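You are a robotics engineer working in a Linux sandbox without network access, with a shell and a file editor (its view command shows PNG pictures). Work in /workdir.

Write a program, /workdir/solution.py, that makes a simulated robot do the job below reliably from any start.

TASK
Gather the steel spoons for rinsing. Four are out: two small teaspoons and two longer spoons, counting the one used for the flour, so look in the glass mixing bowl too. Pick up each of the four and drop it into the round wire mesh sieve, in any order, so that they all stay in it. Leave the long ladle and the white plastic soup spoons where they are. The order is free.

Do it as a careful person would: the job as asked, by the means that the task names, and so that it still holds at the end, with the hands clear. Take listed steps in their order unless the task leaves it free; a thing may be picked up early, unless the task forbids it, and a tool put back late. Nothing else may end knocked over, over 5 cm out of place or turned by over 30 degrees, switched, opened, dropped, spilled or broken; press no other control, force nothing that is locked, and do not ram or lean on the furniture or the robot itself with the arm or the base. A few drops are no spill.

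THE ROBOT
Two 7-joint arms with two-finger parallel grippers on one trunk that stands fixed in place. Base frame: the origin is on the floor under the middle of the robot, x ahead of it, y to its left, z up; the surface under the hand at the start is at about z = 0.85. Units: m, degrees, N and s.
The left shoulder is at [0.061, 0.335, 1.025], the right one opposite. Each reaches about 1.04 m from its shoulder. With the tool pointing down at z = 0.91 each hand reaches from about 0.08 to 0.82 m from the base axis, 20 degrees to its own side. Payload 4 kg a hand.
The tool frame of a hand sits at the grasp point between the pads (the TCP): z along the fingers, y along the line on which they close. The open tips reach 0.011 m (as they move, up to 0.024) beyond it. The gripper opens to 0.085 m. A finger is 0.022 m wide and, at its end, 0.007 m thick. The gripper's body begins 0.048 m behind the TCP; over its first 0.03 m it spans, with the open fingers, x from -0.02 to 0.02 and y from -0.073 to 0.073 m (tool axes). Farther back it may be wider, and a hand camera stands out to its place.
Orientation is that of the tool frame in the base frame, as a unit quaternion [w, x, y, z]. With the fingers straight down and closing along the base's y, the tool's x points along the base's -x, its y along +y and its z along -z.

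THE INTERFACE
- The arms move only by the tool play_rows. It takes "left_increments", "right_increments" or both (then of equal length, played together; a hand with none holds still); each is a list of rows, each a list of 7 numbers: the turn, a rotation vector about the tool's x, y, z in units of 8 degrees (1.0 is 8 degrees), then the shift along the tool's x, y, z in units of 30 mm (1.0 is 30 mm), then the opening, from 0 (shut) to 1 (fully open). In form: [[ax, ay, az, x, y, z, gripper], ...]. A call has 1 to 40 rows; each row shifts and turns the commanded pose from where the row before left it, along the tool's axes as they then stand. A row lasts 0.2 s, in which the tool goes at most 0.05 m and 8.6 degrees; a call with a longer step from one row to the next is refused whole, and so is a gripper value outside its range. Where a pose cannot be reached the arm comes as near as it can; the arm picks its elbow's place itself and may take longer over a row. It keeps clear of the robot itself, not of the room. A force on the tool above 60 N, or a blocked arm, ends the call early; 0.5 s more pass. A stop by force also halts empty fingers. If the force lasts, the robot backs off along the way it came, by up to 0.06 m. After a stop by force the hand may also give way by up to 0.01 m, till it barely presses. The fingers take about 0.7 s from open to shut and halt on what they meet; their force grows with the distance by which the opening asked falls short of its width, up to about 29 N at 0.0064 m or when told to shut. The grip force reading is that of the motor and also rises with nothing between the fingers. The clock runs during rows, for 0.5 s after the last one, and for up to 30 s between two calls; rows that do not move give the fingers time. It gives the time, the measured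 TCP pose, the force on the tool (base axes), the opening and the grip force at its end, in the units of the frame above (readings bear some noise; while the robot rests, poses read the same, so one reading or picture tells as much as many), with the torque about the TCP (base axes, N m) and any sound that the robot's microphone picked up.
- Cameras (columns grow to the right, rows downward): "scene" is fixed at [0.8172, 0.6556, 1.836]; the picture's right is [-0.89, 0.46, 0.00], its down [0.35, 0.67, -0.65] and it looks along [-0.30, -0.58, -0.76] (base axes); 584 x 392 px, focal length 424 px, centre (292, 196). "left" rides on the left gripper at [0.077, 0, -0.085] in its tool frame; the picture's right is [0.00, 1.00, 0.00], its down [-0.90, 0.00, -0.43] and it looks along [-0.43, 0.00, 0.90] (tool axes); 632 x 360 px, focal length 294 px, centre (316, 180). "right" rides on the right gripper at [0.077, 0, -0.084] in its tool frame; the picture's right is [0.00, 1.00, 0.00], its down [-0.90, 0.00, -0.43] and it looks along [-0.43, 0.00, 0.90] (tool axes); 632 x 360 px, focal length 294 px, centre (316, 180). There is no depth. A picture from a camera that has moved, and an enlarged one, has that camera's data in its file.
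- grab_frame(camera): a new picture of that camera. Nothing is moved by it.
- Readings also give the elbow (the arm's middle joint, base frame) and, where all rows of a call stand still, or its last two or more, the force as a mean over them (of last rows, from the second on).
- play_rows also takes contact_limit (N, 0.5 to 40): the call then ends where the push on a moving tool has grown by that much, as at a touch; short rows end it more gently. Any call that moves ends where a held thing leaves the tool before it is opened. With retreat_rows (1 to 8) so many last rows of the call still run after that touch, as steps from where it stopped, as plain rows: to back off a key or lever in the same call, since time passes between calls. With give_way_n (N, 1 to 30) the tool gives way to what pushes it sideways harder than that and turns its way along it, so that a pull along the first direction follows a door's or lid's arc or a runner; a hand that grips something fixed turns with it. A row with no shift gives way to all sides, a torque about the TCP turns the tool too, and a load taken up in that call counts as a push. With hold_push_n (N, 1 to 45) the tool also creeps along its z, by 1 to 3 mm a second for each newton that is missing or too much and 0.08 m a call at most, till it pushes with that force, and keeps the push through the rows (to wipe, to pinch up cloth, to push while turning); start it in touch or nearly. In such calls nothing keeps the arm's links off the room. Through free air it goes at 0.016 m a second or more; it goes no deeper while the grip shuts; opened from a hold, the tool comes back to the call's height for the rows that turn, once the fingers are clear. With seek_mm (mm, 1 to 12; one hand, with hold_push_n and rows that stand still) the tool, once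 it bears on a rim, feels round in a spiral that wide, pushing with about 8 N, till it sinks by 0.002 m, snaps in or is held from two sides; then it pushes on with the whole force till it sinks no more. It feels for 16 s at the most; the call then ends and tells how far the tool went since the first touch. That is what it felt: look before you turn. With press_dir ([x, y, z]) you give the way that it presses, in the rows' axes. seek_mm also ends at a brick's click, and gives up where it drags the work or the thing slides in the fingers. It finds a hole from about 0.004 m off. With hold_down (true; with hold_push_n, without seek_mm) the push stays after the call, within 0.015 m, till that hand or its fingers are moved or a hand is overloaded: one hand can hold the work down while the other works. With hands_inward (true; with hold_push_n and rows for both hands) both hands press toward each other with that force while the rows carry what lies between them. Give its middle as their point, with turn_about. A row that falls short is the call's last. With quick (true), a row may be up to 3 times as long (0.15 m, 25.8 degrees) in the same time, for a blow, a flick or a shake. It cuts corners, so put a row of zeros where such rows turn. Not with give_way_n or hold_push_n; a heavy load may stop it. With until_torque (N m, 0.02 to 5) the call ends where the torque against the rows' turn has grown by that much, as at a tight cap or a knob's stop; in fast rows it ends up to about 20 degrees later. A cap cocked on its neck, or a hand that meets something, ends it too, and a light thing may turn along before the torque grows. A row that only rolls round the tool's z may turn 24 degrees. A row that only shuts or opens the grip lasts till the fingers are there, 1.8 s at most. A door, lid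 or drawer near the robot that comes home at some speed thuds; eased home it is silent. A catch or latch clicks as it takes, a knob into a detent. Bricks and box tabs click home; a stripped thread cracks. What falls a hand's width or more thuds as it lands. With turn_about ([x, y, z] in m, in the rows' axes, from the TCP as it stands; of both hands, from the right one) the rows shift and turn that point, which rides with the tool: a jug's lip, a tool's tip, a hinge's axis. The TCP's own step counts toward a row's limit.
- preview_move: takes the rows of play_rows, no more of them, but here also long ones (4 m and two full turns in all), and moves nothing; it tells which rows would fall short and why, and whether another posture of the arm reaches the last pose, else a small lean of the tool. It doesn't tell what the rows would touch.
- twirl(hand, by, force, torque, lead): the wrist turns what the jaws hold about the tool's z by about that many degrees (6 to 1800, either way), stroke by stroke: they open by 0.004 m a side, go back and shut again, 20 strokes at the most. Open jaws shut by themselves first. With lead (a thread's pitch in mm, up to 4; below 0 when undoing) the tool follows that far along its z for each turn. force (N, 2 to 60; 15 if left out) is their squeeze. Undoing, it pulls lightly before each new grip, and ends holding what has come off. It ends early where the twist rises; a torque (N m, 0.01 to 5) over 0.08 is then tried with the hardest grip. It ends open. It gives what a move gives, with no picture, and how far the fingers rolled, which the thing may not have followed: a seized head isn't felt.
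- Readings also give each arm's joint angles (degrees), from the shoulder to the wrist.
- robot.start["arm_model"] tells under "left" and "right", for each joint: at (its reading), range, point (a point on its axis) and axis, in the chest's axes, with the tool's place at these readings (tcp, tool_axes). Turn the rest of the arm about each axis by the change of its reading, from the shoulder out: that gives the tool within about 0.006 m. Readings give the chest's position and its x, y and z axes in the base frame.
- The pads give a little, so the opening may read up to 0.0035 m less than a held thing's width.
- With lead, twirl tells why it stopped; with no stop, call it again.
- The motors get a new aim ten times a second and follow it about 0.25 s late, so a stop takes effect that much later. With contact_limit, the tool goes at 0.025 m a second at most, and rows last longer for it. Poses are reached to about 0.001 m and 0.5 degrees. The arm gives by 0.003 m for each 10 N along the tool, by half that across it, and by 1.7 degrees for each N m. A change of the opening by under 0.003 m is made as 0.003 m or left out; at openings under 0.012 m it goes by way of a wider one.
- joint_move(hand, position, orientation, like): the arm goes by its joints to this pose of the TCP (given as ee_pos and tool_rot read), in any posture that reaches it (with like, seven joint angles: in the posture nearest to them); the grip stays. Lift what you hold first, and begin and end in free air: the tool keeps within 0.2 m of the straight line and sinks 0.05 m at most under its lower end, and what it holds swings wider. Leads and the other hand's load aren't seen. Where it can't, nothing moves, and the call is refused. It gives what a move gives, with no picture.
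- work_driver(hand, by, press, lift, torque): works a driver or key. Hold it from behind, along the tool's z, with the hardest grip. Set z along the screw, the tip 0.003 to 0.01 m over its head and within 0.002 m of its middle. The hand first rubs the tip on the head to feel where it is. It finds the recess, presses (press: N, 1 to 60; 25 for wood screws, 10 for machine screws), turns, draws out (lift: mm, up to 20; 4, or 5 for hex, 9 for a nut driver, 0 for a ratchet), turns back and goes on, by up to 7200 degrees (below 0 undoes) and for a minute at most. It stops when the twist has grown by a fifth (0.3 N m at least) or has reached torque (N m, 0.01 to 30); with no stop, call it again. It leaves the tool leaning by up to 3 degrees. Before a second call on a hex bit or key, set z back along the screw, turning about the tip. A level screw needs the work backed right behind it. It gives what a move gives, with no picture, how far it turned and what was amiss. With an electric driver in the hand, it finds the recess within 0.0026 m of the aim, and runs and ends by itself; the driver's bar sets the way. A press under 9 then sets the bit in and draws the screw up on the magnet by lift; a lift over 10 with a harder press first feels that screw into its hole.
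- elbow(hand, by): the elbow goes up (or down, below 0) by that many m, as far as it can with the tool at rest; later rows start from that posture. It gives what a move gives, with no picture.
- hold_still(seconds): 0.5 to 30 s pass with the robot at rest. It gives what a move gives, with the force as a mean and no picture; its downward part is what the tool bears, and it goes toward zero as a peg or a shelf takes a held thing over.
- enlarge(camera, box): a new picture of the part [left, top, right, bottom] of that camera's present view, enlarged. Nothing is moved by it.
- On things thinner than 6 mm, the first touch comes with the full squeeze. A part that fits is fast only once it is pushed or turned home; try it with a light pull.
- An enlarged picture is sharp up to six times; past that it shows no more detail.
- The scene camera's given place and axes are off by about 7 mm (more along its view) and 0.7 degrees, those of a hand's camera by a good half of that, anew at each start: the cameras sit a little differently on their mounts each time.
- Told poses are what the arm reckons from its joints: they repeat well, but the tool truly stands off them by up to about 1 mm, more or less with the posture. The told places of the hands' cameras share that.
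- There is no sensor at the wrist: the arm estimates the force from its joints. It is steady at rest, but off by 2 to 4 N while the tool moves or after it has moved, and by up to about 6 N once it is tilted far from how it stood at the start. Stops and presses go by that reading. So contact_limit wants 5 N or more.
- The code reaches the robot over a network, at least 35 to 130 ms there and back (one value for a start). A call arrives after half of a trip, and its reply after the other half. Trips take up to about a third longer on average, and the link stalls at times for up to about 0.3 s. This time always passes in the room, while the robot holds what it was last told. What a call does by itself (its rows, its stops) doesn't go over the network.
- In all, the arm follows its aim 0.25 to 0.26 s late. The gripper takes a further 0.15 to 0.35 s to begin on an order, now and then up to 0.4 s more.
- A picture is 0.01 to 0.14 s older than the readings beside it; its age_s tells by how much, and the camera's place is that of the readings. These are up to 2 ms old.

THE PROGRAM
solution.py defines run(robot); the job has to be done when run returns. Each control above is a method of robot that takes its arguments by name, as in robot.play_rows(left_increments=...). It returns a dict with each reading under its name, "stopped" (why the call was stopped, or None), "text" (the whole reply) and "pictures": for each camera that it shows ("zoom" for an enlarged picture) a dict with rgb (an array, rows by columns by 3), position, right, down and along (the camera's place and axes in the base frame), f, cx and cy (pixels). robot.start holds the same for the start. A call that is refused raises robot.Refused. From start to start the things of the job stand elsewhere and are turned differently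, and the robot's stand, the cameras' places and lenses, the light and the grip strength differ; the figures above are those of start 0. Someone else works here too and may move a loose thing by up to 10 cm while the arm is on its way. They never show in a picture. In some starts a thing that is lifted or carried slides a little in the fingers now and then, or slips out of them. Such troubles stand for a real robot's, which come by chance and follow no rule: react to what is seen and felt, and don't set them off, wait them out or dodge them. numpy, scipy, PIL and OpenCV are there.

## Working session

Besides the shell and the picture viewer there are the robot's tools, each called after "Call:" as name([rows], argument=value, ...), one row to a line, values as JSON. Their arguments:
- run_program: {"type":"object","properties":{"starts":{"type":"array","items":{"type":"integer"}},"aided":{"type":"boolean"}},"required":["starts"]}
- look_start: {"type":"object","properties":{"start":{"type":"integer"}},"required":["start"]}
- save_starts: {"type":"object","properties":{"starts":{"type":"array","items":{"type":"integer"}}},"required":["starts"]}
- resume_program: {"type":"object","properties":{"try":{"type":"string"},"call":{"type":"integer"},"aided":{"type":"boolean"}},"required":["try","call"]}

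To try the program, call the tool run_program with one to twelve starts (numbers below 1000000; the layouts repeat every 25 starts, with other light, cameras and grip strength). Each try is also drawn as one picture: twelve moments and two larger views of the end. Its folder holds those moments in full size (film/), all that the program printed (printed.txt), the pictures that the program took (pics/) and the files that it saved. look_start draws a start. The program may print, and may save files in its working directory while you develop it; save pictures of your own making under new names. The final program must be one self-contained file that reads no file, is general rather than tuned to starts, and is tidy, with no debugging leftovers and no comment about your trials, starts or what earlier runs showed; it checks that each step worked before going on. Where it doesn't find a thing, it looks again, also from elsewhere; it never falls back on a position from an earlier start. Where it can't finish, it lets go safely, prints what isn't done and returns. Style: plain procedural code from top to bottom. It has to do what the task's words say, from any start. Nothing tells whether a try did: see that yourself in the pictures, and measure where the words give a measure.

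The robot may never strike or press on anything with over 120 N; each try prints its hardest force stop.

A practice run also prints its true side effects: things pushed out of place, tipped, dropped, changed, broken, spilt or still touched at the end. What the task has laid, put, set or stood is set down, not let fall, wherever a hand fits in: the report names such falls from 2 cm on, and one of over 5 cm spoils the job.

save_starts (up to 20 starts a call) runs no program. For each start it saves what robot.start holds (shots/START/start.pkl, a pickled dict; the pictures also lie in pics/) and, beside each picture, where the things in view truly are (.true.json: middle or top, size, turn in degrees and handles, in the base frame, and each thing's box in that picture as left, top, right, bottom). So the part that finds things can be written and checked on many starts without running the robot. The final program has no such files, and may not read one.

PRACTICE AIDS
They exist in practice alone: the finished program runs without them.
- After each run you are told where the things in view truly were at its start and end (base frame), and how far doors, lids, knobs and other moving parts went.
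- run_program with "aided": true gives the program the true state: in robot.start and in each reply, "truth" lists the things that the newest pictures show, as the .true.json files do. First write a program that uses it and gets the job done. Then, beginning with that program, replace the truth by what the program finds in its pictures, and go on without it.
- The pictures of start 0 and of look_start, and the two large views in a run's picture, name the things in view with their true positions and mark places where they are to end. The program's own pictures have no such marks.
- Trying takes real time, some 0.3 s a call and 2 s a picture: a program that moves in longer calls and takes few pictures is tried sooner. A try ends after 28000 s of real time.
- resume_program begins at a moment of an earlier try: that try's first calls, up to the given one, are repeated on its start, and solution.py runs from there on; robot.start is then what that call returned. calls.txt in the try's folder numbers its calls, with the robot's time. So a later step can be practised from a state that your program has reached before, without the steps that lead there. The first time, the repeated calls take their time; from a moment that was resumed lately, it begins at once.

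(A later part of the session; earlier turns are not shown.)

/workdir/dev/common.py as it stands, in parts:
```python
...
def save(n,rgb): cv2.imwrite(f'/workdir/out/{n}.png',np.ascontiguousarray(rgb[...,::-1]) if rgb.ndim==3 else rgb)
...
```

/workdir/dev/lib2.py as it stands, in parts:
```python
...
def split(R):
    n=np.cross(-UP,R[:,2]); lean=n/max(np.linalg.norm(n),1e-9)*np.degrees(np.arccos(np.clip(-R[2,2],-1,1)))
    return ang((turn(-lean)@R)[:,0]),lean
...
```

View /workdir/out/a.png

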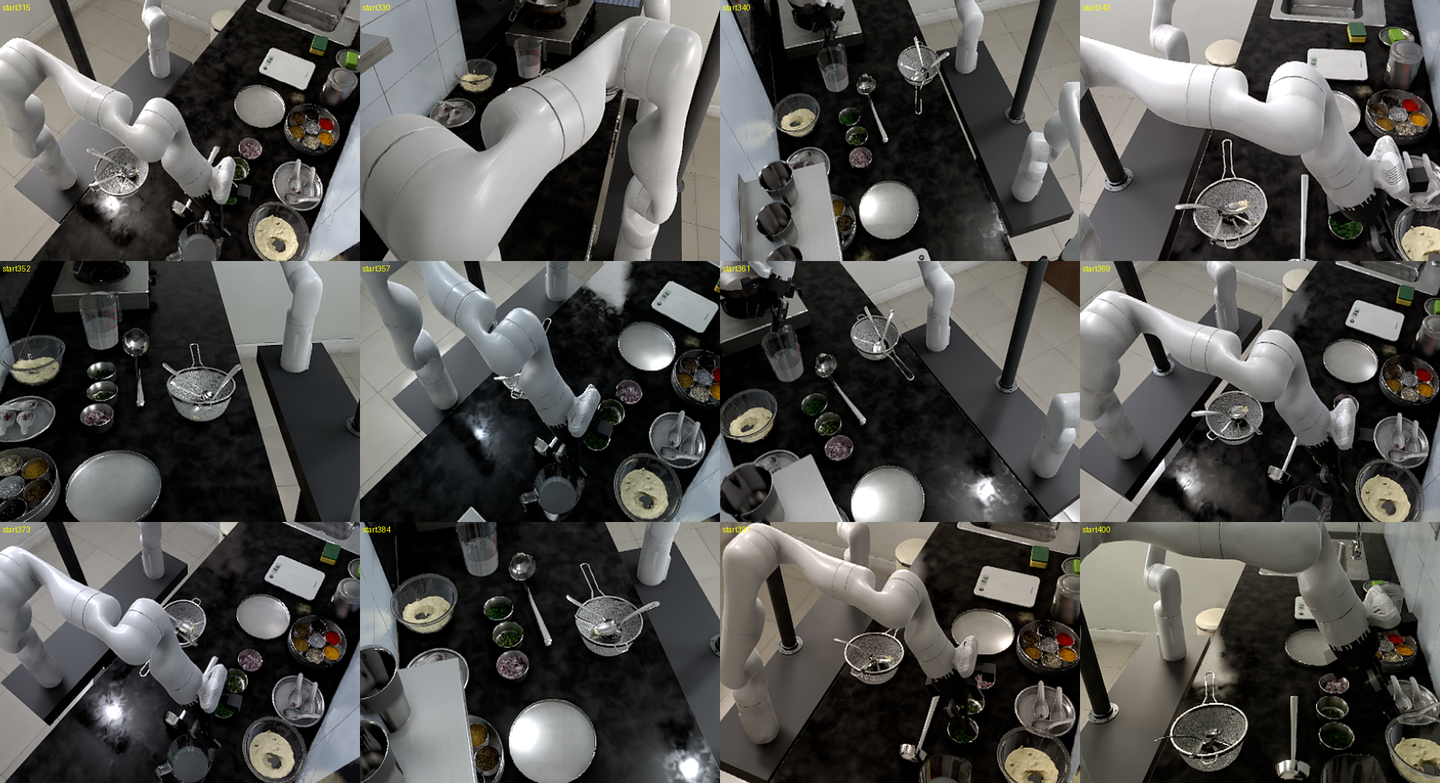

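```bash
cd /workdir; python3 dev/seq.py 046 | awk '/^start/{s=$1; if(s~/340|373|384|391/)print s; next} (s=="start340"&&$1==78)||(s=="start384"&&$1<60)||((s=="start373"||s=="start391")&&$1>80&&$1<115)' | sed -E 's/\[([0-9]+)_([lr]) /[\1 /g'
python3 - <<'E'
from PIL import Image, ImageDraw
import glob
sets=[('384',(40,43,None)),('373',(109,112,None)),('391',(109,112,None))]
M=Image.new('RGB',(420*3,240*3))
for r,(s,_) in enumerate(sets):
    calls=[l.split() for l in open(f'runs/046_start{s}/calls.txt')]
    grabs=[int(c[0]) for c in calls if c[3]=='grab_frame']
    pics=[p for p in sorted(glob.glob(f'runs/046_start{s}/pics/*.png')) if '/000_' not in p]
    k=grabs.index(33 if s=='384' else 95)
    for c,i in enumerate((k-1,k,k+1)):
        im=Image.open(pics[i]).convert('RGB').resize((420,240)); ImageDraw.Draw(im).text((3,3),s+' '+pics[i][-12:],fill='yellow'); M.paste(im,(420*c,240*r))
M.save('out/a.png')
E
```

```text
start340
   78 p [095 0.23,0.18,0.23] 2p [100 0.29,0.23,0.12] p [103 0.29,0.23,0.06] 3p [109 0.35,0.23,0.08] p [113 0.41,0.23,0.18] p [116 0.30,-0.22,0.21] p [119 0.33,-0.23,0.16] p [122 0.34,-0.24,0.09] 4p [131 0.39,0.56,0.23] 2p [136 0.36,0.54,0.13] p [139 0.35,0.54,0.06] 3p [145 0.41,0.54,0.08] p [148 0.42,0.54,0.18] 2p [159 0.42,0.54,0.29] p [163 0.23,-0.26,0.35] p [167 0.32,-0.24,0.23] p [170 0.31,-0.27,0.18] p [173 0.31,-0.28,0.12] 2p
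start373
   87 p [106 0.34,0.48,0.23] 2p [110 0.39,0.49,0.13] p [113 0.39,0.49,0.06] 2p
   104 2p [127 0.37,0.43,0.13] p [130 0.37,0.44,0.06] 4p [139 0.42,0.42,0.09] p [142 0.42,0.42,0.18] p [145 0.43,0.07,0.22] p [149 0.45,0.05,0.17] p [152 0.46,0.04,0.11] 2p
start384
   26 [036 0.50,0.03,0.23] 2p [041 0.52,0.06,0.12] p [044 0.52,0.06,0.06] 4p
   42 p [056 0.51,0.11,0.23] 2p [061 0.52,0.06,0.13] p [064 0.52,0.06,0.06] 4p [073 0.55,0.07,0.08] p [077 0.55,0.07,0.18] p [080 0.31,-0.03,0.21] p [084 0.34,-0.03,0.16] p [087 0.35,-0.04,0.09] 2p
start391
   87 p [106 0.32,0.47,0.23] 2p [110 0.35,0.44,0.12] p [114 0.33,0.43,0.06] 2p
   101 p [121 0.36,0.40,0.23] 2p [126 0.35,0.33,0.13] p [129 0.35,0.33,0.06] 4p [138 0.40,0.38,0.09] p [141 0.40,0.38,0.18] p [145 0.33,-0.07,0.22] p [148 0.33,-0.10,0.17] p [151 0.32,-0.11,0.11] 2p
```

View /workdir/out/a.png

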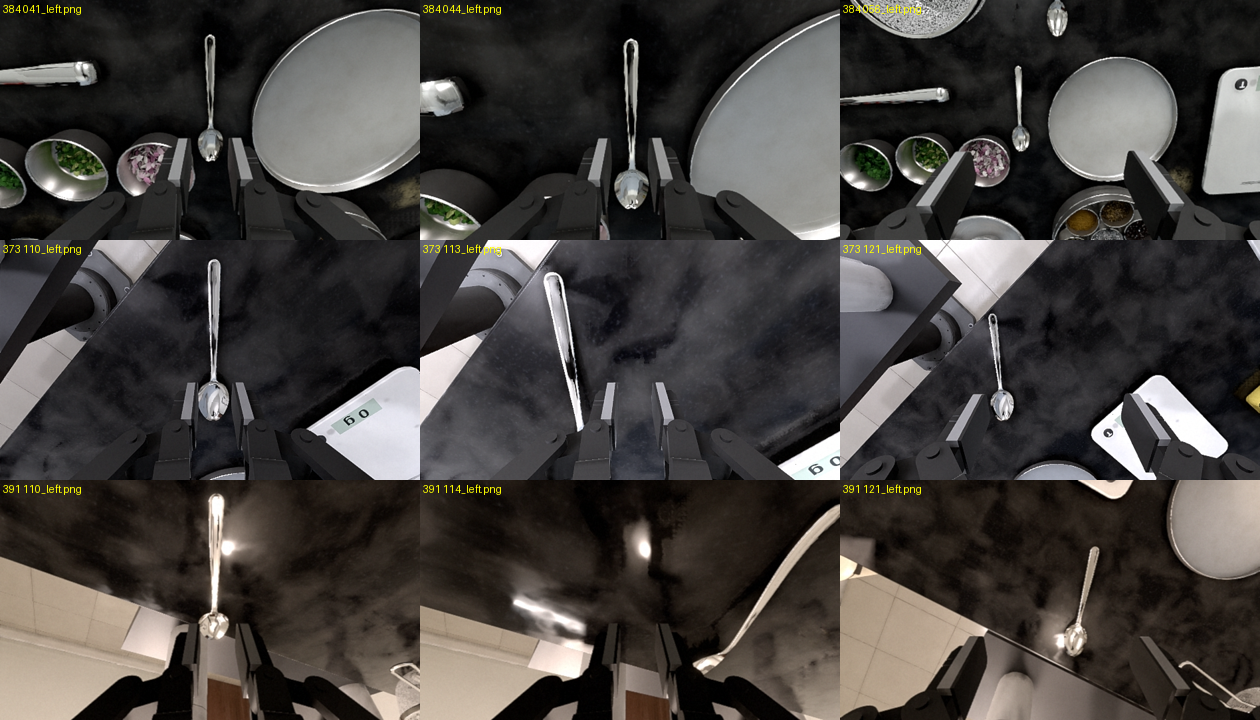

